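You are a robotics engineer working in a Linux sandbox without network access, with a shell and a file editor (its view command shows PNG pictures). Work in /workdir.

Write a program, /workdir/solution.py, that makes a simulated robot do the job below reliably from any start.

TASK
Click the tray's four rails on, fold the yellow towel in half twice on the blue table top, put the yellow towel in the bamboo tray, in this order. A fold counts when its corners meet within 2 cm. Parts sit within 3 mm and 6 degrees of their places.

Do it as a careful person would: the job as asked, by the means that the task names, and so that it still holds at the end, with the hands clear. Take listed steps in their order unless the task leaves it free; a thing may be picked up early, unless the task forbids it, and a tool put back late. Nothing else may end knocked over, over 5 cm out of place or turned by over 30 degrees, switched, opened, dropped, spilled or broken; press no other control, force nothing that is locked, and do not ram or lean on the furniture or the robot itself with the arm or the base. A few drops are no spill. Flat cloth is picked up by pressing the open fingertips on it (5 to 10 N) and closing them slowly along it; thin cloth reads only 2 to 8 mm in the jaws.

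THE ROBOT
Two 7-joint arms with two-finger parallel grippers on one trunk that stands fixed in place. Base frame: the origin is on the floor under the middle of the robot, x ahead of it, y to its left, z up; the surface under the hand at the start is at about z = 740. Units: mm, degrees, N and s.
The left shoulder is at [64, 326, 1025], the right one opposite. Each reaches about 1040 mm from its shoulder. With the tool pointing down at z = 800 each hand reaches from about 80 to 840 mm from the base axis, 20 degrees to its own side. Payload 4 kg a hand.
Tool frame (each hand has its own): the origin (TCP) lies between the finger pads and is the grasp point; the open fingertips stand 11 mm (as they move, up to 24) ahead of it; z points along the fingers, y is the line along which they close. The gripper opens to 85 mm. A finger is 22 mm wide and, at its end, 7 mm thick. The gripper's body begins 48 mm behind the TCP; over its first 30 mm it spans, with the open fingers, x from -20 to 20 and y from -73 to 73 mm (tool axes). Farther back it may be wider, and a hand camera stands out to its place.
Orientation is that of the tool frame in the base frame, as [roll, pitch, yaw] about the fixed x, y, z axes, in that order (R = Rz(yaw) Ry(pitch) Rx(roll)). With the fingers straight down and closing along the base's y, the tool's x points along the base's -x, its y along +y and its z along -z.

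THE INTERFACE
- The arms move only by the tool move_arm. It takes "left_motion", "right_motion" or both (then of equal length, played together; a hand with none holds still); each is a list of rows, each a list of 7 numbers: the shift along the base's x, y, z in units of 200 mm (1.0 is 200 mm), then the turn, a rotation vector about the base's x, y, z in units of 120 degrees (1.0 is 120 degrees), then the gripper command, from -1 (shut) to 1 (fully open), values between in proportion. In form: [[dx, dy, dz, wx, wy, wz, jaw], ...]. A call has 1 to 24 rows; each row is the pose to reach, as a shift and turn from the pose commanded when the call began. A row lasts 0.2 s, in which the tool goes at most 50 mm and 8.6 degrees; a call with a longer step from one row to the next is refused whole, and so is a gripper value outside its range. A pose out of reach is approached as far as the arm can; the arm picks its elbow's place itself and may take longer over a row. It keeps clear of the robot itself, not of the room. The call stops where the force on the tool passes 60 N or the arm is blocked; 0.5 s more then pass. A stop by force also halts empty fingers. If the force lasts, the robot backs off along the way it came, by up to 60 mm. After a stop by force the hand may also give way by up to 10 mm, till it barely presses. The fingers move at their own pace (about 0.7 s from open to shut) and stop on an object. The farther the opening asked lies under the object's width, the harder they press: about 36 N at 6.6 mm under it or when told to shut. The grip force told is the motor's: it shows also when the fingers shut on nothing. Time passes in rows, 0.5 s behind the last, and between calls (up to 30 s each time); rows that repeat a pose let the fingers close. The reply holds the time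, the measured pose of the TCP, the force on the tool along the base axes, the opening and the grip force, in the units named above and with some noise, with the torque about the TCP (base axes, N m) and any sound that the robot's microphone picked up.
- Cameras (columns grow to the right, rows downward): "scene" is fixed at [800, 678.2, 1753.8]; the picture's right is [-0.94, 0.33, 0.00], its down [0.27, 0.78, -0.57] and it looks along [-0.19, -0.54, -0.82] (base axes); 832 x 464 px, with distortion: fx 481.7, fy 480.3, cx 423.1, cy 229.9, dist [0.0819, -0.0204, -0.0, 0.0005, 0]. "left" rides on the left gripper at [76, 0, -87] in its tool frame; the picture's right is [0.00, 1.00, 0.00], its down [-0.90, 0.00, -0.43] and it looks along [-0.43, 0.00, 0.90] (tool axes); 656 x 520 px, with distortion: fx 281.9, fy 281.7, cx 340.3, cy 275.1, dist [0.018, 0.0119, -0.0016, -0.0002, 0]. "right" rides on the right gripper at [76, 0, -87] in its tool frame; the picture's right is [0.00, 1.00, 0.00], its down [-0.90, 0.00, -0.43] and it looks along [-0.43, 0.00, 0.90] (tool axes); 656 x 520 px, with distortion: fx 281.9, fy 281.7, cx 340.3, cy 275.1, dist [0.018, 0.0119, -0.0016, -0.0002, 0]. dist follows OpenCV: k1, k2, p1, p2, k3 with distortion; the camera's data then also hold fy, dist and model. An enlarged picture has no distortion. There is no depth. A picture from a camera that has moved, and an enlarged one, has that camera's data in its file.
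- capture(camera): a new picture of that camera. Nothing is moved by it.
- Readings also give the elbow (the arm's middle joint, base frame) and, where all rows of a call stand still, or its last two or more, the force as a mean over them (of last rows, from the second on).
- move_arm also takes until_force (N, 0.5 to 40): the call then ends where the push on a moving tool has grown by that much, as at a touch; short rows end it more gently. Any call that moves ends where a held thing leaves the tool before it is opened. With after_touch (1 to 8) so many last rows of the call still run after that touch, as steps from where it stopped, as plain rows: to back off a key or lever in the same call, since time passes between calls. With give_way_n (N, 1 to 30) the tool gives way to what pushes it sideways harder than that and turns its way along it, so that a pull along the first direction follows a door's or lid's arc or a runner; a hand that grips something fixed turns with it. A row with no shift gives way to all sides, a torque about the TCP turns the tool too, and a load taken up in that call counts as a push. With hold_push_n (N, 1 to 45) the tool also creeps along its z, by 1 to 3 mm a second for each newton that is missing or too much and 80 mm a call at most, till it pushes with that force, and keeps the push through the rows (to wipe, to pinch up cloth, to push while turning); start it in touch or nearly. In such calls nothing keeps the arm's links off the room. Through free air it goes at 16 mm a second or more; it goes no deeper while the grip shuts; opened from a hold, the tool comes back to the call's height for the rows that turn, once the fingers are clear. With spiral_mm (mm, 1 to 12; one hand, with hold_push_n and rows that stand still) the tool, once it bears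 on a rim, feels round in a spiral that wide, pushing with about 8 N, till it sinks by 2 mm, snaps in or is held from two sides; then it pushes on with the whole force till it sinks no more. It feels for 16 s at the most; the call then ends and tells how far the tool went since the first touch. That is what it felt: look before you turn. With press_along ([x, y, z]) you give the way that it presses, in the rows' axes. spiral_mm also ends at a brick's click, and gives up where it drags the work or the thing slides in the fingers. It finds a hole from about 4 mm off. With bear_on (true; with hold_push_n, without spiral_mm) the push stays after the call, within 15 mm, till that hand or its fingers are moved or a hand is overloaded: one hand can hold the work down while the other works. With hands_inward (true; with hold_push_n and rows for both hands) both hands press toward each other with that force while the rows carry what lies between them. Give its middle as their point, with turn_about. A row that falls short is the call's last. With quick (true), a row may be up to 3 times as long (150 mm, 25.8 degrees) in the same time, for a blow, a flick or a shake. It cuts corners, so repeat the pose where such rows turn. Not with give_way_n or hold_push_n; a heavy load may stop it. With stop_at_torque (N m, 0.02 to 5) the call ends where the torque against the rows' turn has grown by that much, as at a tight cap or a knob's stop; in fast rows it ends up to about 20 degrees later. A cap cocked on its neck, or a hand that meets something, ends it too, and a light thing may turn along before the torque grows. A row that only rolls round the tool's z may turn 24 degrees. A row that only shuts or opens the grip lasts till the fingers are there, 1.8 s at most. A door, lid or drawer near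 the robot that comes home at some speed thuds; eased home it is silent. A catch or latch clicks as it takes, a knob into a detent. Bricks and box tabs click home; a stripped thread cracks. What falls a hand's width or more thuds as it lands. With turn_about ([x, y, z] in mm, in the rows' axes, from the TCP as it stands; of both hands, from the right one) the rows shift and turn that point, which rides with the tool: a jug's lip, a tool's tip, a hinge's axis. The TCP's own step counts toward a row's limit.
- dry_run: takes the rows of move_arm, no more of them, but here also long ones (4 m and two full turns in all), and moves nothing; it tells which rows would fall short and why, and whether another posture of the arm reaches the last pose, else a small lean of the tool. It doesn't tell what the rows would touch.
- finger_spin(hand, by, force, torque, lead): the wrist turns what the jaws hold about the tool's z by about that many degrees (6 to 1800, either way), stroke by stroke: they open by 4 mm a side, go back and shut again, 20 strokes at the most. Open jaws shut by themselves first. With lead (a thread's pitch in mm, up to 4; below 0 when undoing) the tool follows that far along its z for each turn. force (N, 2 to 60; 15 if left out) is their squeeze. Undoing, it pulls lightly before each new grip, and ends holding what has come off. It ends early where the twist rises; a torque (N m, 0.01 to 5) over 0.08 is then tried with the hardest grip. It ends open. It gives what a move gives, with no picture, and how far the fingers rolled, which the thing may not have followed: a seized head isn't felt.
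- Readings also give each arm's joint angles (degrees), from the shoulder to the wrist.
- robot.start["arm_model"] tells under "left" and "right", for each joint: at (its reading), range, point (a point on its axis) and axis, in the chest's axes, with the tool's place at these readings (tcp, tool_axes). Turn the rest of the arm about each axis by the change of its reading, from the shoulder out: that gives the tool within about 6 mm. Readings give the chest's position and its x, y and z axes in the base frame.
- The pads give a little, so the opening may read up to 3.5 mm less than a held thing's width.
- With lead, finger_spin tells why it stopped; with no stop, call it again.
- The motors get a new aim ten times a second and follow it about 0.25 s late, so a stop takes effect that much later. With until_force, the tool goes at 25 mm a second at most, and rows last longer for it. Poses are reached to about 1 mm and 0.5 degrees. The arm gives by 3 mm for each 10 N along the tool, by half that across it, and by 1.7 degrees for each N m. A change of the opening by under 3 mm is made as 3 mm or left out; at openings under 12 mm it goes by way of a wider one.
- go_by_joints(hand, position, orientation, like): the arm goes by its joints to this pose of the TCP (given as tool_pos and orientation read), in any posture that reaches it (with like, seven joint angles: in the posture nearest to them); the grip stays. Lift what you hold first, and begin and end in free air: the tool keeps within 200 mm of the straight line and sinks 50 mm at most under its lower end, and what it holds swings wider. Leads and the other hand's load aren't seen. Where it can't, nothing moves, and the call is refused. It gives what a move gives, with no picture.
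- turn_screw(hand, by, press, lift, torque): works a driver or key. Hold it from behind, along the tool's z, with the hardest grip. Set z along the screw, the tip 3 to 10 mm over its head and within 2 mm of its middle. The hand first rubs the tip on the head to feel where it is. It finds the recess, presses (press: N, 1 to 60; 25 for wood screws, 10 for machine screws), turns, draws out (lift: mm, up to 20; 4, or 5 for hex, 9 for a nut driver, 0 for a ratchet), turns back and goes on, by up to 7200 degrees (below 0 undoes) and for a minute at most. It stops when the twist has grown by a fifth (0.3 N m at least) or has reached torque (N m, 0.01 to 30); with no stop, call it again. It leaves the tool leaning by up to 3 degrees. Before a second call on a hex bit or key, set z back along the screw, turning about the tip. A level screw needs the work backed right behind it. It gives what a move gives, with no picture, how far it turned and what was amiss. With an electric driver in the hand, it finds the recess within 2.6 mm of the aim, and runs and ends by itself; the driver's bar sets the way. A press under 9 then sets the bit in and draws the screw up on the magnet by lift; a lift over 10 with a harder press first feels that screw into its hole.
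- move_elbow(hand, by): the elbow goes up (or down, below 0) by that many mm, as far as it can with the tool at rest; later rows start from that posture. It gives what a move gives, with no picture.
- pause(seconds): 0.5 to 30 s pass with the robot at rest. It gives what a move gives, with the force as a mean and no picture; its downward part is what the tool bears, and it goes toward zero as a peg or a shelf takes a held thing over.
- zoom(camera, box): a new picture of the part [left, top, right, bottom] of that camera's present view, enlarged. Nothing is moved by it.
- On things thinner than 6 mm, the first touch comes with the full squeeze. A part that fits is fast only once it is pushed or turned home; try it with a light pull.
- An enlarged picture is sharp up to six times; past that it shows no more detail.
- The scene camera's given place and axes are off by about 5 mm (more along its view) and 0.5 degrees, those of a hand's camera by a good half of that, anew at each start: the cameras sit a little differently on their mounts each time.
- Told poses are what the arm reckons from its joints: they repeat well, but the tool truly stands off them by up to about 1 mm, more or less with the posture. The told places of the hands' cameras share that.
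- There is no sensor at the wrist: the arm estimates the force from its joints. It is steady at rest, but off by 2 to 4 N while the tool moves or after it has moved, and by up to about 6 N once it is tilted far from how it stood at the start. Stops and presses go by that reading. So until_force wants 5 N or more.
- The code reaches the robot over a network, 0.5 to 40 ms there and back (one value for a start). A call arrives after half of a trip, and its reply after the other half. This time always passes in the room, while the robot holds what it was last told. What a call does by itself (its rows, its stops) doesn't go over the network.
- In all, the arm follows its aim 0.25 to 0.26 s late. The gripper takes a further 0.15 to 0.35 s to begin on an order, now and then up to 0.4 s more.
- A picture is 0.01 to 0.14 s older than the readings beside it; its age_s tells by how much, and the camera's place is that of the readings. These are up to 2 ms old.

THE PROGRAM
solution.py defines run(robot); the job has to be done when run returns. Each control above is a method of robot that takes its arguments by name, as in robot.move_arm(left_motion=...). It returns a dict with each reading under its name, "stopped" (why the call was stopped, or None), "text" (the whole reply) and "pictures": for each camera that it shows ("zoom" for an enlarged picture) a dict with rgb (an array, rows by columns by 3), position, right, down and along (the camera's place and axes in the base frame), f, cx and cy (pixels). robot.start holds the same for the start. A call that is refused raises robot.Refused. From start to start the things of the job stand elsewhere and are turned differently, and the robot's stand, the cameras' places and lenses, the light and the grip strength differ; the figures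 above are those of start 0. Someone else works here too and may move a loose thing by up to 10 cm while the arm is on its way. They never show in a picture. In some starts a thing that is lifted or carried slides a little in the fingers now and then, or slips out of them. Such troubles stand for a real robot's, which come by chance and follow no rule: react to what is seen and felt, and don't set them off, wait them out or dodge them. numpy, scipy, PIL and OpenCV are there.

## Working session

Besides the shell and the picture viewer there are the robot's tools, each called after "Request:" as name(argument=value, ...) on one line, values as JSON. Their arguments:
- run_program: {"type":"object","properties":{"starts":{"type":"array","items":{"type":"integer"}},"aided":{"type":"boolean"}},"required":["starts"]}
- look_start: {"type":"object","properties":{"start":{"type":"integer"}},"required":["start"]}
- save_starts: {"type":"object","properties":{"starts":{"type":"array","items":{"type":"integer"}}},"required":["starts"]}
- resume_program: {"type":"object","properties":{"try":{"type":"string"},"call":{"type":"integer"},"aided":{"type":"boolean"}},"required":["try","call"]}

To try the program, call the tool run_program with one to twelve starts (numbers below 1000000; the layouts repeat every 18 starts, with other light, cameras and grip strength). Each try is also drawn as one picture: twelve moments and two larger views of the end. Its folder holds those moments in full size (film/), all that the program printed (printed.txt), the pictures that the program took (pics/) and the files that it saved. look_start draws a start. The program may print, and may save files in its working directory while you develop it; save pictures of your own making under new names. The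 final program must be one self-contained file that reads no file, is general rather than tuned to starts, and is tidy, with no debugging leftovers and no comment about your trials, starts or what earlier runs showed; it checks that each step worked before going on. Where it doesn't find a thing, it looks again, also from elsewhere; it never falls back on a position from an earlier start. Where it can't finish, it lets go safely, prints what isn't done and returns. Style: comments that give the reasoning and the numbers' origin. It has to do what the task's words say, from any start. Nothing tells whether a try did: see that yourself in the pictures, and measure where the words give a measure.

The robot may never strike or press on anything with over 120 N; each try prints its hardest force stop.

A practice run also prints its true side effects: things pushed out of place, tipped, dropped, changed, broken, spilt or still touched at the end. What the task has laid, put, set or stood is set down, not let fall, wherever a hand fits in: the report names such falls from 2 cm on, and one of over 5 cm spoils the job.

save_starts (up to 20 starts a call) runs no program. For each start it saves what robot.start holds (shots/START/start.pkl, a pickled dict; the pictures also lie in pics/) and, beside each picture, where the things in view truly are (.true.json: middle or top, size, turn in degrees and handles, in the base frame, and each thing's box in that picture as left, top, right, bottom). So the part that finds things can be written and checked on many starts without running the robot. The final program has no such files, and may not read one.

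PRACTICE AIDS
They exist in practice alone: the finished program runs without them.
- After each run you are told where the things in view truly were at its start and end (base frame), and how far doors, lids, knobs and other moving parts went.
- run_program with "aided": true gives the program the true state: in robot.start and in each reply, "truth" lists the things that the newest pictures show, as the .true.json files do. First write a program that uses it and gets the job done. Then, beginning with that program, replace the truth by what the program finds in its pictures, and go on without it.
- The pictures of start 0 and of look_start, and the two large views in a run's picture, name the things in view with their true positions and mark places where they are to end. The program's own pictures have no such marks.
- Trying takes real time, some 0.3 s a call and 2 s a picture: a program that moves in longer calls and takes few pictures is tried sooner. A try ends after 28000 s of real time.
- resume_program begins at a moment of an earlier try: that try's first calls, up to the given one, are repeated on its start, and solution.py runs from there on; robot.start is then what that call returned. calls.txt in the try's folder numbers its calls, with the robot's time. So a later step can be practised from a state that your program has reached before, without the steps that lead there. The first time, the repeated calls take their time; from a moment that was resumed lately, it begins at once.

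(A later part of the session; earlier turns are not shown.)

```bash
cd /workdir; ls; ls dev; wc -l dev/*.py; cat dev/b.sh
```

```text
dev
pics
runs
shots
solution.py
start0
an1.py
b.sh
crop.py
cx.py
d24.py
dbg.py
ds.py
e1.py
e2.py
e3.py
ed.py
ex.py
layouts.pkl
ld.py
lib.py
m1.py
m2.py
m3.py
mont.py
off.py
old
ortho.py
q.sh
queue
rails.py
railwork.py
rows.py
s.sh
sum.sh
t1.py
t10.py
t2.py
t3.py
t4.py
t5.py
t6.py
t7.py
t8.py
t9.py
t_inhand.py
t_inhand2.py
t_rails.py
t_roll.py
t_roll2.py
towel.py
towelwork.py
tray.py
v.sh
x1.py
x2.py
x3.py
x4.py
x5.py
x6.py
x7.py
x8.py
x9.py
xq.py
    18 dev/an1.py
    11 dev/crop.py
    37 dev/cx.py
     2 dev/d24.py
    67 dev/dbg.py
    15 dev/ds.py
    48 dev/e1.py
    25 dev/e2.py
    91 dev/e3.py
     4 dev/ed.py
   110 dev/ex.py
    10 dev/ld.py
   370 dev/lib.py
    10 dev/m1.py
     5 dev/m2.py
     9 dev/m3.py
    13 dev/mont.py
    13 dev/off.py
     8 dev/ortho.py
   154 dev/rails.py
   365 dev/railwork.py
    10 dev/rows.py
     8 dev/t1.py
     9 dev/t10.py
     9 dev/t2.py
    26 dev/t3.py
    10 dev/t4.py
     7 dev/t5.py
    18 dev/t6.py
     5 dev/t7.py
    12 dev/t8.py
     8 dev/t9.py
    16 dev/t_inhand.py
     3 dev/t_inhand2.py
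    19 dev/t_rails.py
    28 dev/t_roll.py
    12 dev/t_roll2.py
   103 dev/towel.py
   245 dev/towelwork.py
    91 dev/tray.py
     9 dev/x1.py
    18 dev/x2.py
    18 dev/x3.py
    25 dev/x4.py
    19 dev/x5.py
    20 dev/x6.py
    26 dev/x7.py
    19 dev/x8.py
     9 dev/x9.py
    11 dev/xq.py
  2198 total
#!/bin/sh
cd /workdir/dev; F=""; for f in lib tray rails railwork towel towelwork; do [ -f $f.py ] && F="$F $f.py"; done
cat $F dbg.py "$@" > ../solution.py; python3 -m py_compile ../solution.py && rm -rf ../__pycache__; date
```

```bash
cd /workdir/dev; cat lib.py; cat towel.py
```

```text
from collections import namedtuple

import cv2
import numpy as np
from scipy import ndimage
from scipy.optimize import least_squares
from scipy.spatial.transform import Rotation

HANDS = ("left", "right")
OTHER = {"left": "right", "right": "left"}
SIDE = {"left": 1.0, "right": -1.0}
SHOULDER = {"left": np.array([64.0, 326.0, 1025.0]), "right": np.array([64.0, -326.0, 1025.0])}
UPPER_ARM, FOREARM, WRIST = 421.0, 314.0, 310.0     # from the arm model; WRIST ends at the TCP
REACH = 712.0                               # shoulder to wrist: 735 with a straight elbow, less a margin
TIP = 24.0                                  # nearly shut fingertips stand this far ahead of the TCP
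CAMERA = np.array([76.0, 0.0, -87.0])       # a hand camera's place in the tool frame
GAZE = np.array([-0.125, 0.0, 0.992])       # halfway between the picture's top and the fingertips
TABLE_Z = 740.0
TABLE_HALF = np.array([314.0, 487.0])       # of the blue top, along x and y
UP, DOWN = np.array([0.0, 0.0, 1.0]), [0.0, 0.0, -1.0]


class Mishap(Exception):
    """A step went wrong in a way that a new look and another try may mend."""


class Stuck(Exception):
    """A step can't be done; the text says why."""


def unit(v):
    v = np.asarray(v, float)
    return v / max(np.linalg.norm(v), 1e-9)


def way(deg):
    return np.array([np.cos(np.radians(deg)), np.sin(np.radians(deg))])


def angle(v):
    return float(np.degrees(np.arctan2(v[1], v[0])))


def wrap(deg, period=360.0):
    return (deg + period / 2) % period - period / 2


def across(v):
    return np.array([-v[1], v[0]])


def at(xy, z):
    return np.array([xy[0], xy[1], z], float)


def dist(a, b):
    return float(np.linalg.norm(np.asarray(a, float) - np.asarray(b, float)))


def ramp(value, low, high):
    return np.clip((value - low) / (high - low), 0, 1)


def grid(centre, heading, half, z, cell):
    """Points of a level rectangle; rows run along heading, columns to its left."""
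    u = np.arange(-half[0], half[0] + cell / 2, cell)[:, None, None]
    v = np.arange(-half[1], half[1] + cell / 2, cell)[None, :, None]
    return at(centre, z) + u * at(way(heading), 0) + v * at(across(way(heading)), 0)


def disc(radius):
    return cv2.getStructuringElement(cv2.MORPH_ELLIPSE, (2 * int(round(radius)) + 1,) * 2)


def largest_patch(mask):
    labels, count = ndimage.label(mask)
    return labels == 1 + np.bincount(labels.ravel())[1:].argmax() if count else mask


# ---------------------------------------------------------------- poses

def pose(point, heading, lean=(0.0, 0.0), opening=85.0):
    """A hand's state as [x, y, z, heading, lean x, lean y, opening].

    heading is the compass direction of the tool's x (the camera's side) with the fingers
    down; it is never wrapped, so that paths keep off the wrist's stop at about +-180.
    lean then tips the fingers toward that level direction by its length in degrees."""
    return np.array([*point, heading, *lean, opening], float)


def swing(lean):
    return Rotation.from_rotvec([lean[1], -lean[0], 0.0], degrees=True).as_matrix()


def axes(q):
    c, s = way(q[3])
    return swing(q[4:6]) @ np.array([[c, s, 0.0], [s, -c, 0.0], [0.0, 0.0, -1.0]])


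def changed(q, point=None, heading=None, lean=None, opening=None, shift=(0, 0, 0)):
    return pose((q[:3] if point is None else np.asarray(point, float)) + shift,
                q[3] if heading is None else heading, q[4:6] if lean is None else lean,
                q[6] if opening is None else opening)


def tip_of(q):
    return q[:3] + TIP * axes(q)[:, 2]


def tip_pose(tip, heading, lean=(0.0, 0.0), opening=85.0):
    """The pose that has the shut fingertips at that point."""
    q = pose(tip, heading, lean, opening)
    q[:3] -= TIP * axes(q)[:, 2]
    return q


def in_reach(hand, q):
    """Whether the arm, elbow up, gets there without straightening or bending the wrist to its stop (117)."""
    z = axes(q)[:, 2]
    line = q[:3] - WRIST * z - SHOULDER[hand]
    span = np.linalg.norm(line)
    if not 300 < span <= REACH:
        return False
    line /= span
    at_wrist = np.arccos((span ** 2 + FOREARM ** 2 - UPPER_ARM ** 2) / (2 * span * FOREARM))
    forearm = line * np.cos(at_wrist) - unit(UP - line[2] * line) * np.sin(at_wrist)
    return forearm @ z > np.cos(np.radians(107))


def outward(hand, point):
    return angle(np.asarray(point[:2]) - SHOULDER[hand][:2])


def heading_near(hand, point, heading, period=360.0):
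    """The same heading, counted from the middle of the wrist's range (camera outward)."""
    middle = outward(hand, point)
    return middle + wrap(heading - middle, period)


def reaching(hand, tip, heading, lean=(0.0, 0.0), opening=85.0):
    """Fingertips at tip, leaning away from the shoulder by as little as the reach demands."""
    for extra in range(0, 90, 2):
        q = tip_pose(tip, heading, lean + extra * way(outward(hand, tip)), opening)
        if in_reach(hand, q):
            return q
    return tip_pose(tip, heading, lean, opening)


def viewing(hand, point, heading, distance):
    """The pose that has point in the middle of what the hand's camera sees past the open fingers."""
    for lean in range(0, 60, 2):
        q = pose(point, heading, lean * way(outward(hand, point)))
        q[:3] -= axes(q) @ (CAMERA + distance * GAZE)
        if in_reach(hand, q):
            break
    return q


def aside(hand):
    """Where an idle hand waits, clear of the other arm and of its camera's view."""
    return pose((400.0, 400.0 * SIDE[hand], 1020.0), 0.0)


# ---------------------------------------------------------------- pictures

class View:
    """A hand camera's picture, freed of distortion, with its colours measured against the blue top.

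    red is log(R/G) and yellow is log(G/B), each less the top's own value, so that neither shade nor
    colour cast matters. Measured (red, yellow): top (0, 0), rail (0.45, 0.3), tray (0.4, 0.52),
    towel (0.45, 0.9 and more), the towel's stripes (0.25, 0.3)."""

    def __init__(self, picture, mount, opening, tint=None):
        self.K = np.array([[picture["f"], 0, picture["cx"]],
                           [0, picture.get("fy", picture["f"]), picture["cy"]], [0, 0, 1.0]])
        self.told = (np.array(picture["position"], float),
                     np.array([picture["right"], picture["down"], picture["along"]], float))
        self.correct(mount)
        rows, cols = picture["rgb"].shape[:2]
        u, v = cv2.initUndistortRectifyMap(self.K, np.array(picture.get("dist", np.zeros(5)), float),
                                           None, self.K, (cols, rows), cv2.CV_32FC1)
        rgb = cv2.remap(picture["rgb"].astype(np.float32), u, v, cv2.INTER_LINEAR, None, cv2.BORDER_REPLICATE)
        self.log = np.log(cv2.GaussianBlur(rgb, (0, 0), 0.6) + 12.0)
        # The fingertips begin 0.10 to 0.16 below the optical axis, the knuckles 0.33 below it.
        side, low = np.abs(u - self.K[0, 2]) / self.K[0, 0], (v - self.K[1, 2]) / self.K[1, 1]
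        gap, tips = opening / 255.0, 0.08 + 0.06 * opening / 85.0
        fingers = (low > tips) & (side > gap - 0.04) & (side < gap + 0.16 + 1.2 * (low - tips))
        self.seen = (u > 1) & (u < cols - 2) & (v > 1) & (v < rows - 2) & ~fingers & (low < 0.30)
        chroma = self.log[..., :2] - self.log[..., 1:]
        if tint is None:        # the top is the one large bluish thing in a first, wide view
            tint = chroma[self.seen][np.argsort(chroma[self.seen].sum(1))[self.seen.sum() // 8]]
        like_top = self.seen & (np.abs(chroma - tint).max(2) < 0.1)
        self.tint = np.median(chroma[like_top], axis=0) if like_top.sum() > 5000 else tint
        self.red, self.yellow = np.moveaxis(chroma - self.tint, 2, 0)
        self.blue = self.seen & (np.abs(self.red) < 0.14) & (np.abs(self.yellow) < 0.2)
        self.dyed = self.seen & (self.yellow - self.red > 0.4) & (self.yellow > 0.7)

    def correct(self, mount):
        """mount: how far the camera truly sits off its told place (mm) and axes (degrees)."""
        place, R = self.told
        self.place = place + mount[:3] @ R
        self.R = Rotation.from_rotvec(mount[3:], degrees=True).as_matrix() @ R

    def pixels(self, points):
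        c = (np.asarray(points, float) - self.place) @ self.R.T @ self.K.T
        return np.clip(c[..., :2] / np.maximum(c[..., 2:], 1e-3), -5000, 5000)

    def on_level(self, pixels, z):
        rays = np.column_stack([pixels, np.ones(len(pixels))]) @ np.linalg.inv(self.K).T @ self.R
        return self.place + rays * ((z - self.place[2]) / rays[:, 2])[:, None]

    def sample(self, points, image):
        """The image's values at a 2-d array of points; 0 outside the picture."""
        uv = self.pixels(points).astype(np.float32)
        return cv2.remap(image.astype(np.float32), uv[..., 0], uv[..., 1], cv2.INTER_LINEAR)

    def shows(self, points):
        return self.sample(points, self.seen) > 0.99

    def region(self, outline):
        """The pixels within a convex outline of points in space."""
        mask = np.zeros(self.seen.shape, np.uint8)
        ahead = outline[(outline - self.place) @ self.R[2] > 30]
        if len(ahead):
            cv2.fillConvexPoly(mask, cv2.convexHull(np.round(self.pixels(ahead)).astype(np.int32)), 1)
        return mask > 0

    def edges(self, points, normals, span):
        """For each point of an expected outline: how far out (mm) the colour changes most."""
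        steps = np.linspace(-span, span, 41)
        line = points[:, None] + steps[None, :, None] * normals[:, None]
        profile = ndimage.gaussian_filter1d(self.sample(line, self.log), 1.0, axis=1)
        slope = np.linalg.norm(np.gradient(profile, steps, axis=1), axis=2)
        k = np.clip(slope.argmax(1), 1, len(steps) - 2)
        a, b, c = (slope[np.arange(len(k)), k + i] for i in (-1, 0, 1))
        between = np.clip(0.5 * (a - c) / np.minimum(a - 2 * b + c, -1e-6), -1, 1)
        return steps[k] + between * (steps[1] - steps[0])


# ---------------------------------------------------------------- the robot at its table

class Bench:
    """The arms and their cameras, with what is known of the table and the tray."""

    def __init__(self, robot):
        self.robot = robot
        self.q = {h: pose((0, 0, 0), -180.0 * SIDE[h]) for h in HANDS}
        self.mount = {h: np.zeros(6) for h in HANDS}
        self.tint = {h: None for h in HANDS}
        self.table = None           # middle of the blue top
        self.overview = []
        self.tray = None            # x, y and the heading of its length
        self.tray_home = None       # where the tray is to go back to, once it has been pulled away
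        self.filled = set()         # sides of the tray that have their rail
        self.clicks = 0
        self.towel = None           # where to look for the towel first
        self.take(robot.start)

    def take(self, reply):
        """Rows are relative, so each call starts from the pose that was last measured."""
        self.reply = reply
        self.clicks += "snap" in str(reply.get("heard"))
        for h in HANDS:
            R = Rotation.from_euler("xyz", reply[h + "_orientation"], degrees=True).as_matrix()
            lean = unit(R[:2, 2]) * np.degrees(np.arccos(np.clip(-R[2, 2], -1, 1)))
            heading = angle((swing(lean).T @ R)[:2, 0])
            old = self.q[h]
            self.q[h] = pose(reply[h + "_tool_pos"], old[3] + wrap(heading - old[3]), lean, old[6])

    def width(self, hand):
        return self.reply[hand + "_grip_width"]

    def rows(self, hand, states):
        start = self.q[hand]
        return [[*((q[:3] - start[:3]) / 200.0),
                 *(Rotation.from_matrix(axes(q) @ axes(start).T).as_rotvec(degrees=True) / 120.0),
                 float(np.clip(q[6] / 42.5 - 1, -1, 1))] for q in states]

    def move(self, step=42.0, turn=7.5, rest=0, **goals):
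        """Go through one pose or a list of poses for each hand named, in rows of at most step mm and
        turn degrees; other keywords go to move_arm. Tells whether a touch that was asked for ended it."""
        paths = {h: np.atleast_2d(goals.pop(h)) for h in HANDS if h in goals}
        states = {h: [] for h in paths}
        last = {h: self.q[h] for h in paths}
        for k in range(len(next(iter(paths.values())))):
            gaps = [paths[h][k] - last[h] for h in paths]
            n = int(np.ceil(max(max(np.linalg.norm(g[:3]) / step, np.linalg.norm(g[3:6]) / turn, 1)
                                for g in gaps)))
            for h, gap in zip(paths, gaps):
                states[h] += [last[h] + gap * (i + 1) / n for i in range(n)]
                last[h] = paths[h][k]
        for h in paths:
            states[h] += [last[h]] * rest
        total = len(states[h])
        size = int(np.ceil(total / np.ceil(total / 20)))
        for i in range(0, total, size):
            part = {h: states[h][i:i + size] for h in paths}
            try:
                reply = self.robot.move_arm(**{h + "_motion": self.rows(h, part[h]) for h in paths}, **goals)
            except self.robot.Refused as refusal:
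                raise Mishap(f"a move was refused: {refusal}")
            for h in paths:
                self.q[h] = part[h][-1].copy()
            self.take(reply)
            if reply["stopped"] and "as much as was asked" in reply["stopped"]:
                return True
            if reply["stopped"] and "spiral_mm" not in goals:
                raise Mishap(reply["stopped"].split(";")[0])
            if "out of reach" in reply["text"]:
                raise Mishap("a pose was out of reach")
        return False

    def reset_posture(self, hand, q):
        """Go to q with the shoulder bent forward and the elbow up: all joints are mid-range there."""
        side, bearing = SIDE[hand], outward(hand, q)
        like = [-side * bearing, 25, 0, 85, 0, 70, -side * (q[3] - bearing)]
        reply = self.robot.go_by_joints(
            hand=hand, position=q[:3].tolist(), like=[float(a) for a in like],
            orientation=Rotation.from_matrix(axes(q)).as_euler("xyz", degrees=True).tolist())
        self.q[hand] = changed(q, opening=self.q[hand][6])
        self.take(reply)

    def go_empty(self, drift=60, **goals):
        """Move empty hands high over the table. Near the shoulder the arm's first and third joints
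        drift apart, until the elbow sinks or a joint meets its stop: that is set right here."""
        for hand, q in goals.items():
            joints = self.reply[hand + "_joint angles"]
            if abs(joints[2]) > drift or joints[3] < 0:
                self.lift(hand, 950)
                self.reset_posture(hand, pose((520.0, 300.0 * SIDE[hand], 1000.0), 0.0))
        self.move(**goals)

    def grip(self, hand, opening):
        self.move(**{hand: changed(self.q[hand], opening=opening)})

    def lift(self, hand, z):
        """Straight up to z at least, leaning only if the reach demands it."""
        q = self.q[hand]
        if q[2] < z:
            self.move(**{hand: reaching(hand, tip_of(q) + (z - q[2]) * UP, q[3], q[4:6], q[6])})

    def look(self, hand):
        picture = self.robot.capture(camera=hand)["pictures"][hand]
        view = View(picture, self.mount[hand], self.width(hand), self.tint[hand])
        self.tint[hand] = view.tint
        return view

    def look_at(self, hand, xy, distance, heading=0.0):
        """A picture of that place on the table, with the other hand out of the way."""
        self.go_empty(**{OTHER[hand]: aside(OTHER[hand]), hand: viewing(hand, at(xy, TABLE_Z), heading, distance)})
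        return self.look(hand)

    def look_over(self):
        """Two pictures, the left hand's and the right hand's, that together show all within reach."""
        self.go_empty(**{h: viewing(h, at(self.table + [-70, 240 * SIDE[h]], TABLE_Z), 0, 530) for h in HANDS})
        self.overview = [self.look(hand) for hand in HANDS]
        return self.overview

    def inside(self, xy):
        """How far xy lies within the edges of the blue top."""
        return (TABLE_HALF - np.abs(np.asarray(xy)[..., :2] - self.table)).min(-1)


def find_table(views):
    """The middle of the top's rectangle that takes in the most blue and the least else."""
    cell = 4.0
    level = grid((620.0, 0.0), 0, (700, 900), TABLE_Z, cell)
    votes = sum(v.sample(level, 2.0 * largest_patch(v.blue) - v.seen) for v in views)
    score = ndimage.uniform_filter(votes, 2 * (TABLE_HALF // cell) + 1, mode="constant")
    return level[np.unravel_index(score.argmax(), score.shape)][:2]


# ---------------------------------------------------------------- seeing the towel

TOWEL = np.array([450.0, 313.0])    # length and width, measured flat
CELL = 2.0


class Shape(namedtuple("Shape", "corners faults")):
    """A quadrilateral. Side k runs from corner k to the next; its fault is how far the outline strays from it."""

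    def side(self, k):
        return self.corners[k % 4], self.corners[(k + 1) % 4]

    def side_middle(self, k):
        return np.mean(self.side(k), axis=0)

    @property
    def size(self):
        """From side 2 to side 0, and from side 3 to side 1."""
        return np.array([dist(self.side_middle(k), self.side_middle(k + 2)) for k in (0, 1)])

    @property
    def lengths(self):
        return np.array([dist(*self.side(k)) for k in range(4)])

    @property
    def skew(self):
        """The difference of the diagonals."""
        return abs(dist(*self.corners[::2]) - dist(*self.corners[1::2]))


def tray_box(tray):
    return np.array([at(tray[:2] + u * way(tray[2]) * TRAY_HALF[0] + v * across(way(tray[2])) * TRAY_HALF[1], z)
                     for u in (-1, 1) for v in (-1, 1) for z in (TABLE_Z, RAIL_TOP)])


def fourfold(image):
    """Edge directions as complex numbers that are alike for edges at right angles."""
    g = ndimage.gaussian_filter(image, 0.8, order=(1, 0)) + 1j * ndimage.gaussian_filter(image, 0.8, order=(0, 1))
    return g ** 4 / (np.abs(g) ** 2 + 1e-9)


class Cloth:
    """The towel from above, on a map of the top whose rows run along x and whose columns run along y."""

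    def __init__(self, bench, view, z=TABLE_Z + 2):
        level = grid(bench.table, 0, TABLE_HALF + 60, z, CELL)
        self.view, self.xy = view, level[..., :2]
        red, self.yellow, seen = view.sample(level, view.red), view.sample(level, view.yellow), view.shows(level)
        dyed = view.sample(level, view.dyed) > 0.5
        # On the blue, all that is reddish is towel. Before wood or the floor only its dye tells it.
        on_blue = seen & (bench.inside(level) > 5) & (view.sample(level, view.region(tray_box(bench.tray))) == 0)
        mask = ndimage.binary_closing(ndimage.binary_opening(dyed, disc(1)), disc(5)) | (on_blue & (red > 0.2))
        labels, count = ndimage.label(ndimage.binary_opening(mask, disc(1)))
        self.mask = ndimage.binary_fill_holes(labels == 1 + np.bincount(labels[dyed], minlength=count + 2)[1:].argmax())
        self.area = self.mask.sum() * CELL ** 2 / TOWEL.prod()      # as a share of the flat towel's
        if self.area < 0.05:
            raise Mishap("the towel is not in the picture")
        self.middle = self.xy[self.mask].mean(0)
        self.whole = seen[ndimage.binary_dilation(self.mask, disc(2))].all()
        self.weave = fourfold(self.yellow) * ndimage.binary_erosion(self.mask, disc(2))
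        contour = max(cv2.findContours(self.mask.astype(np.uint8), cv2.RETR_EXTERNAL, cv2.CHAIN_APPROX_NONE)[0], key=len)
        cells = tuple(contour[:, 0, ::-1].T)
        self.outline = self.xy[cells]
        # The share of a disc round a point of the outline that is cloth: a quarter at a corner, half on a hem.
        share = cv2.filter2D(self.mask.astype(np.float32), -1, disc(20) / disc(20).sum())[cells]
        share += np.linspace(0, 1e-4, len(share))       # no ties
        self.pointed = ramp(-share, -0.40, -0.27) * (share == ndimage.minimum_filter1d(share, 41, mode="wrap"))

    def inner(self, k):
        """A point well on the cloth behind point k of the outline."""
        return self.xy[self.mask & (np.linalg.norm(self.xy - self.outline[k], axis=2) < 42)].mean(0)

    def has_moved(self, view):
        """Whether that picture shows blue top well within the outline, or dye well outside it."""
        level = np.dstack([self.xy, np.full(self.mask.shape, TABLE_Z + 2)])
        depth = CELL * (ndimage.distance_transform_edt(self.mask) - ndimage.distance_transform_edt(~self.mask))
        blue, dyed = view.sample(level, view.blue) > 0.9, view.sample(level, view.dyed) > 0.9
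        # What stands up from the top seems to lie farther out, the more so the lower the camera is.
        margin = 10 if self.shape(0).faults.max() < 8 and self.area > 0.4 else 70
        return (blue & (depth > margin / 3 + 3)).sum() + (dyed & (depth < -margin)).sum() > 150

    def shape(self, toward):
        """The four straight sides that the outline keeps to most. Side 0 faces along the plaid, about
        toward that heading; the others follow to the left. Cloth shears, so each side may be askew."""
        heading = toward + wrap(np.degrees(np.angle(self.weave.sum())) / 4 - toward, 90)
        lines = []
        for k in range(4):
            normals = way(heading + 90 * k + np.arange(-12.0, 12.1))
            out = self.outline @ normals
            levels = out.max(0) - np.arange(0.0, 36.0)[:, None]
            votes = (np.abs(out[:, None] - levels) < 2.5).sum(0)
            i, j = np.unravel_index(votes.argmax(), votes.shape)
            on = self.outline[np.abs(out[:, j] - levels[i, j]) < 4]
            normal = np.linalg.eigh(np.cov(on.T) + 100 * np.eye(2) - 100 * np.outer(normals[:, j], normals[:, j]))[1][:, 0]
            normal *= np.sign(normal @ normals[:, j])
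            lines.append([*normal, on.mean(0) @ normal + CELL / 2])
        lines = np.array(lines)
        corners = np.array([np.linalg.solve(lines[[k - 1, k], :2], lines[[k - 1, k], 2]) for k in range(4)])
        gaps = [np.linalg.norm(np.linspace(a, b, 60)[:, None] - self.outline, axis=2).min(1).max()
                for a, b in zip(corners, np.roll(corners, -1, 0))]
        return Shape(corners, np.maximum(gaps, (self.outline @ lines[:, :2].T - lines[:, 2]).max(0)))
```

```bash
cd /workdir/dev; cat towelwork.py
```

```text
# ---------------------------------------------------------------- handling cloth

def tray_gap(bench, xy):
    """How far xy lies from the tray's outline."""
    local = (np.asarray(xy) - bench.tray[:2]) @ np.array([way(bench.tray[2]), across(way(bench.tray[2]))]).T
    return np.linalg.norm(np.maximum(np.abs(local) - TRAY_HALF, 0), axis=-1)


def near_x(bench):
    """How near to the robot cloth may lie."""
    return max(bench.table[0] - TABLE_HALF[0] + 25, 390.0)


def free_y(bench, width, wanted):
    """The y nearest to wanted at which cloth of that width lies clear of the tray and of the top's left edge."""
    return min(max(wanted, tray_box(bench.tray)[:, 1].max() + width / 2 + 40),
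               bench.table[1] + TABLE_HALF[1] - width / 2 - 40)


def see_towel(bench, distance=420.0):
    """The whole towel in one picture of the right hand's camera, which is the calibrated one."""
    xy = bench.table - [50, 0] if bench.towel is None else bench.towel
    for shift in (None, (-60, 120), (-60, -200), (80, 0), (-120, 260)):
        if shift:
            xy, distance = bench.table + shift, 540.0
        for _ in range(3):
            view = bench.look_at("right", xy, distance)
            update_tray(bench, view)
            try:
                cloth = Cloth(bench, view)
            except Mishap:
                break
            bench.towel = cloth.middle
            if cloth.whole and dist(cloth.middle, xy) < 100:
                return cloth
            xy, distance = cloth.middle, min(distance + 70 * (not cloth.whole), 560.0)
    raise Stuck("the towel was not found")


def abreast(middle, heading, gap, z, lean=(0.0, 0.0), opening=0.0):
    """Both hands with their fingertips that far apart; heading leads from the right hand to the left."""
    return {h: reaching(h, at(middle + SIDE[h] * way(heading) * gap / 2, z), heading, np.asarray(lean, float), opening)
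            for h in HANDS}


def press_down(bench, cloth, poses):
    """Set the fingertips on the cloth with 7 N, after a last look that it still lies as it did."""
    bench.go_empty(30, **{h: changed(poses[h], shift=(0, 0, 110)) if h in poses else aside(h) for h in HANDS})
    if cloth.has_moved(bench.look(max(poses))):
        raise Mishap("the towel has been moved")
    bench.move(**poses)
    bench.move(**{h: bench.q[h] for h in poses}, rest=6, hold_push_n=7, press_along=DOWN)


def carry(bench, stations, step=22.0):
    """Take the held cloth through these poses of the hands, and make sure that it is still held."""
    bench.move(**{h: [s[h] for s in stations] for h in stations[0]}, step=step)
    if min(bench.width(h) for h in stations[0]) < 0.8:
        raise Mishap("the cloth slipped from the fingers")


def swing_round(start, end, gap):
    """Stations from one (middle, heading, z) to another that keep the cloth between the hands taut."""
    return [abreast(*(np.add(a, np.subtract(b, a) * t) for a, b in zip(start[:2], end[:2])), gap, start[2] + t * (end[2] - start[2]))
            for t in np.linspace(0, 1, 2 + int(abs(end[1] - start[1]) / 15))]


def pinch(bench, cloth, middle, heading, gap, span, creep=(0.0, 0.0)):
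    """Press the open fingertips on the cloth and shut them along it. With creep, a level direction,
    the hands move so that the finger on that side stands still."""
    press_down(bench, cloth, abreast(middle, heading, gap, TABLE_Z + 12, opening=span))
    bench.move(**{h: [changed(bench.q[h], opening=w, shift=at(creep, 0) * (span - w) / 2)
                      for w in np.linspace(span - 4, 0, int(span / 5))] for h in HANDS}, rest=2, hold_push_n=7)
    if min(bench.width(h) for h in HANDS) < 0.8:
        unpinch(bench, span, creep)
        raise Mishap("the fingers missed the cloth")


def unpinch(bench, span, creep=(0.0, 0.0)):
    """The pinch in reverse: the pressed fingertips draw the ridge flat as they open."""
    bench.move(**{h: bench.q[h] for h in HANDS}, rest=6, hold_push_n=5)
    bench.move(**{h: [changed(bench.q[h], opening=w, shift=at(creep, 0) * (bench.width(h) - w) / 2)
                      for w in np.linspace(8, span, int(span / 5))] for h in HANDS}, rest=2, hold_push_n=5)


def let_go(bench):
    low = [h for h in HANDS if bench.q[h][2] < CARRY_Z or bench.q[h][6] < 30]
    if low:
        bench.move(**{h: changed(bench.q[h], opening=max(bench.q[h][6], 50)) for h in low})
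        for hand in low:
            bench.lift(hand, CARRY_Z + 40)


# ---------------------------------------------------------------- spreading the towel

CORNERS = np.array([(1, -1), (1, 1), (-1, 1), (-1, -1)])      # by the signs of x and y


def between(a, b):
    """Middle and heading for the hands at two points: the left one takes what lies left, or farther out."""
    return (a + b) / 2, 55 + wrap(angle(a - b) - 55, 180)


def slide(bench, cloth, tracks):
    """Press shut fingertips on the cloth and slide them along one or two tracks of equal length.
    A pinch near a corner would curl it for good; a fingertip just slips once the cloth is taut."""
    if len(tracks) == 2:
        heading = between(tracks[0][0], tracks[1][0])[1]
        tracks = dict(zip(HANDS, sorted(tracks, key=lambda t: -t[0] @ way(heading))))
        # Side by side the hands need 150 mm; for less they lean apart.
        lean = max(0.0, 150 - dist(tracks["left"][0], tracks["right"][0])) / 4 * way(heading)
    else:
        heading, lean = 90.0, np.zeros(2)
        tracks = {min(HANDS, key=lambda h: dist(SHOULDER[h][:2], np.mean(tracks[0], axis=0))): tracks[0]}

    def fingertip(hand, xy, z):
        return reaching(hand, at(xy, z), heading - 90, -SIDE[hand] * lean, 0)

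    press_down(bench, cloth, {h: fingertip(h, t[0], TABLE_Z + 8) for h, t in tracks.items()})
    bench.move(**{h: [fingertip(h, xy, tip_of(bench.q[h])[2]) for xy in t[1:]] for h, t in tracks.items()},
               step=12, hold_push_n=7, press_along=DOWN)
    bench.move(**{h: fingertip(h, tip_of(bench.q[h]), CARRY_Z) for h in tracks})
    bench.move(**{h: changed(bench.q[h], opening=85) for h in tracks})


def handle(bench, cloth, corner):
    """Where to press on the cloth to draw out that corner (signs of x and y), and how surely it is one."""
    out = (cloth.outline - cloth.middle) * corner
    merit = out.sum(1) / 280 + cloth.pointed
    merit[(out.min(1) < 0) | (tray_gap(bench, cloth.outline) < 40) | (bench.inside(cloth.outline) < 10)] = -1
    k = merit.argmax()
    return cloth.outline[k] + 16 * unit(cloth.inner(k) - cloth.outline[k]), max(cloth.pointed[k], 0.3) * (merit[k] > 0)


def draw_out(bench, cloth, size, drawn):
    """Slide the two corners that gain most by it to where the flat towel has them. drawn counts, for each
    corner, how much it has been drawn lately: one that did not follow must not be tried for ever."""
    half = size / 2
    centre = np.array([near_x(bench) + half[0], free_y(bench, size[1], 80)])
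    starts, sure = map(np.array, zip(*(handle(bench, cloth, corner) for corner in CORNERS)))
    goals = centre + CORNERS * (half - 12)
    best = (0.0, None, None)
    for picks in ([0, 1], [1, 2], [2, 3], [3, 0], [0, 2], [1, 3], [0], [1], [2], [3]):
        if sure[picks].min() == 0 or (len(picks) == 2 and dist(*starts[picks]) < 70):
            continue
        # Cloth can't be pushed. So the hands part first, and then go on only along the line between them.
        shift = np.zeros(2)
        for k in picks:
            shift = np.where((starts[k] - goals[k] - shift) * CORNERS[k] > 0, starts[k] - goals[k], shift)
        ends = goals[picks] + shift * (CORNERS[picks].sum(0) != 0)
        gain = sure[picks] ** 2 / (1 + drawn[picks]) @ np.minimum(np.linalg.norm(ends - starts[picks], axis=1) + 5, 120)
        # A pull along a diagonal shears the weave.
        gain *= 0.6 if picks in ([0, 2], [1, 3]) else 1
        if gain > best[0]:
            best = (gain, picks, [[starts[k], goals[k] + shift, end] for k, end in zip(picks, ends)])
    if best[1] is None:
        raise Mishap("no corner of the towel can be reached")
    slide(bench, cloth, best[2])
    drawn /= 2
    drawn[best[1]] += 1
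    bench.towel = (centre + cloth.middle) / 2


def unroll(bench, cloth, shape, k):
    """Slide that side of the cloth inward: a flap folded under it clings to the table and rolls out."""
    a, b = shape.side(k)
    inward, along = unit(shape.side_middle(k + 2) - shape.side_middle(k)), unit(b - a)
    # The flaps that are left at this stage are up to 50 mm deep, and take twice that to roll out.
    slide(bench, cloth, [[(a + b) / 2 + s * along + depth * inward for depth in (70, 190)] for s in (-110, 110)])


def spread(bench):
    """Work the towel until it lies flat and square within reach: a fold is only as true as that."""
    drawn, unrolled, before = np.zeros(4), np.zeros(4), 0.0
    for stroke in range(24):
        cloth = see_towel(bench)
        shape = cloth.shape(0)
        size = TOWEL if shape.size[0] > 380 else TOWEL[::-1]
        short = np.tile(size[::-1], 2) - shape.lengths
        # A flat towel measures within 7 mm in every way; a stubborn one is allowed more by and by.
        allowed = 8 + max(stroke - 9, 0)
        tucked = shape.faults.max() > allowed or short.max() > allowed + 2
        if not tucked and shape.skew < allowed + 3 and shape.corners[:, 0].min() < near_x(bench) + 15:
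            return cloth, shape
        try:
            if tucked and 0.8 < cloth.area < before + 0.08:
                k = np.argmax(shape.faults + np.maximum(np.roll(short, 1), np.roll(short, -1)) / 2 - 15 * unrolled)
                unroll(bench, cloth, shape, k)
                unrolled[k] += 1
                drawn[:], before = 0, 0.0
            else:
                draw_out(bench, cloth, size, drawn)
                before = cloth.area
        except Mishap as mishap:
            print("Trying again, because", mishap)
            let_go(bench)
    raise Stuck("the towel would not lie flat")


# ---------------------------------------------------------------- folding

def fold(bench, cloth, shape, place, direction, inset, span=66.0):
    """Pinch up the line that halves the cloth's length near both its ends, so that the halves hang down
    together, and lay them down about that place, their free ends pointing in that direction."""
    k = shape.size.argmin()
    width, length = np.sort(shape.size)
    middle, heading = between(shape.side_middle(k), shape.side_middle(k + 2))
    gap, hang, ahead = width - 2 * inset, (length - span) / 2, way(direction)
    pinch(bench, cloth, middle, heading, gap, span)
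    room = np.abs(ahead) * (length / 4 + 25) + np.abs(across(ahead)) * width / 2
    bench.towel = np.array([max(place[0], near_x(bench) + room[0] - 10), free_y(bench, 2 * room[1], place[1])]) - 25 * ahead
    end = bench.towel + ahead * (length / 4 - hang + 10)
    top = TABLE_Z + hang + 45
    carry(bench, [abreast(middle, heading, gap, top)], 20)
    carry(bench, swing_round((middle, heading, top), (end + ahead * (hang + 85), direction + 90, top - 15), gap), 20)
    # The hems touch down at a flat angle, so that they trail instead of stubbing. In the end the
    # fingers tip over with the ridge that they hold, and draw back off it.
    carry(bench, [abreast(end + ahead * s, direction + 90, gap, TABLE_Z + z, ahead * lean)
                  for s, z, lean in ((hang + 10, hang - 5, 0), (0.4 * hang + 5, 0.4 * hang + 5, 18), (0, 12, 32))], 15)
    bench.move(**{h: changed(bench.q[h], opening=22) for h in HANDS})
    bench.move(**{h: [changed(bench.q[h], shift=at(-50 * ahead, z), lean=ahead * lean) for z, lean in ((28, 25), (130, 0))]
                  for h in HANDS}, step=18)
    let_go(bench)


def stow(bench, cloth):
    """Carry the twice folded towel into the tray, which stands crosswise within reach of both hands."""
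    shape = cloth.shape(-20)
    span, gap, lap = 85.0, shape.size[1] - 52, 26.0
    free = shape.size[0] - span - lap
    heading = angle(np.subtract(*shape.side(2)))
    ahead = way(heading - 90)
    held = shape.side_middle(2) + ahead * (lap + span)
    pinch(bench, cloth, held - ahead * span / 2, heading, gap, span, ahead)
    turn = 90 + wrap(bench.tray[2] - 90, 180)
    inward = way(turn - 90)
    goal = bench.tray[:2] + inward * (shape.size[0] / 2 - free)
    carry(bench, [abreast(held + 0.6 * free * ahead, heading, gap, TABLE_Z + free + 10)]
          + swing_round((held + free * ahead, heading, 900), (goal + inward * free, turn, 900), gap), 15)
    carry(bench, [abreast(goal + inward * s, turn, gap, FLOOR_Z + z) for s, z in ((free, free + 15), (-8, lap + 8), (5, 10), (0, 9))], 15)
    unpinch(bench, span, inward)
    bench.towel = bench.tray[:2]
    let_go(bench)
```

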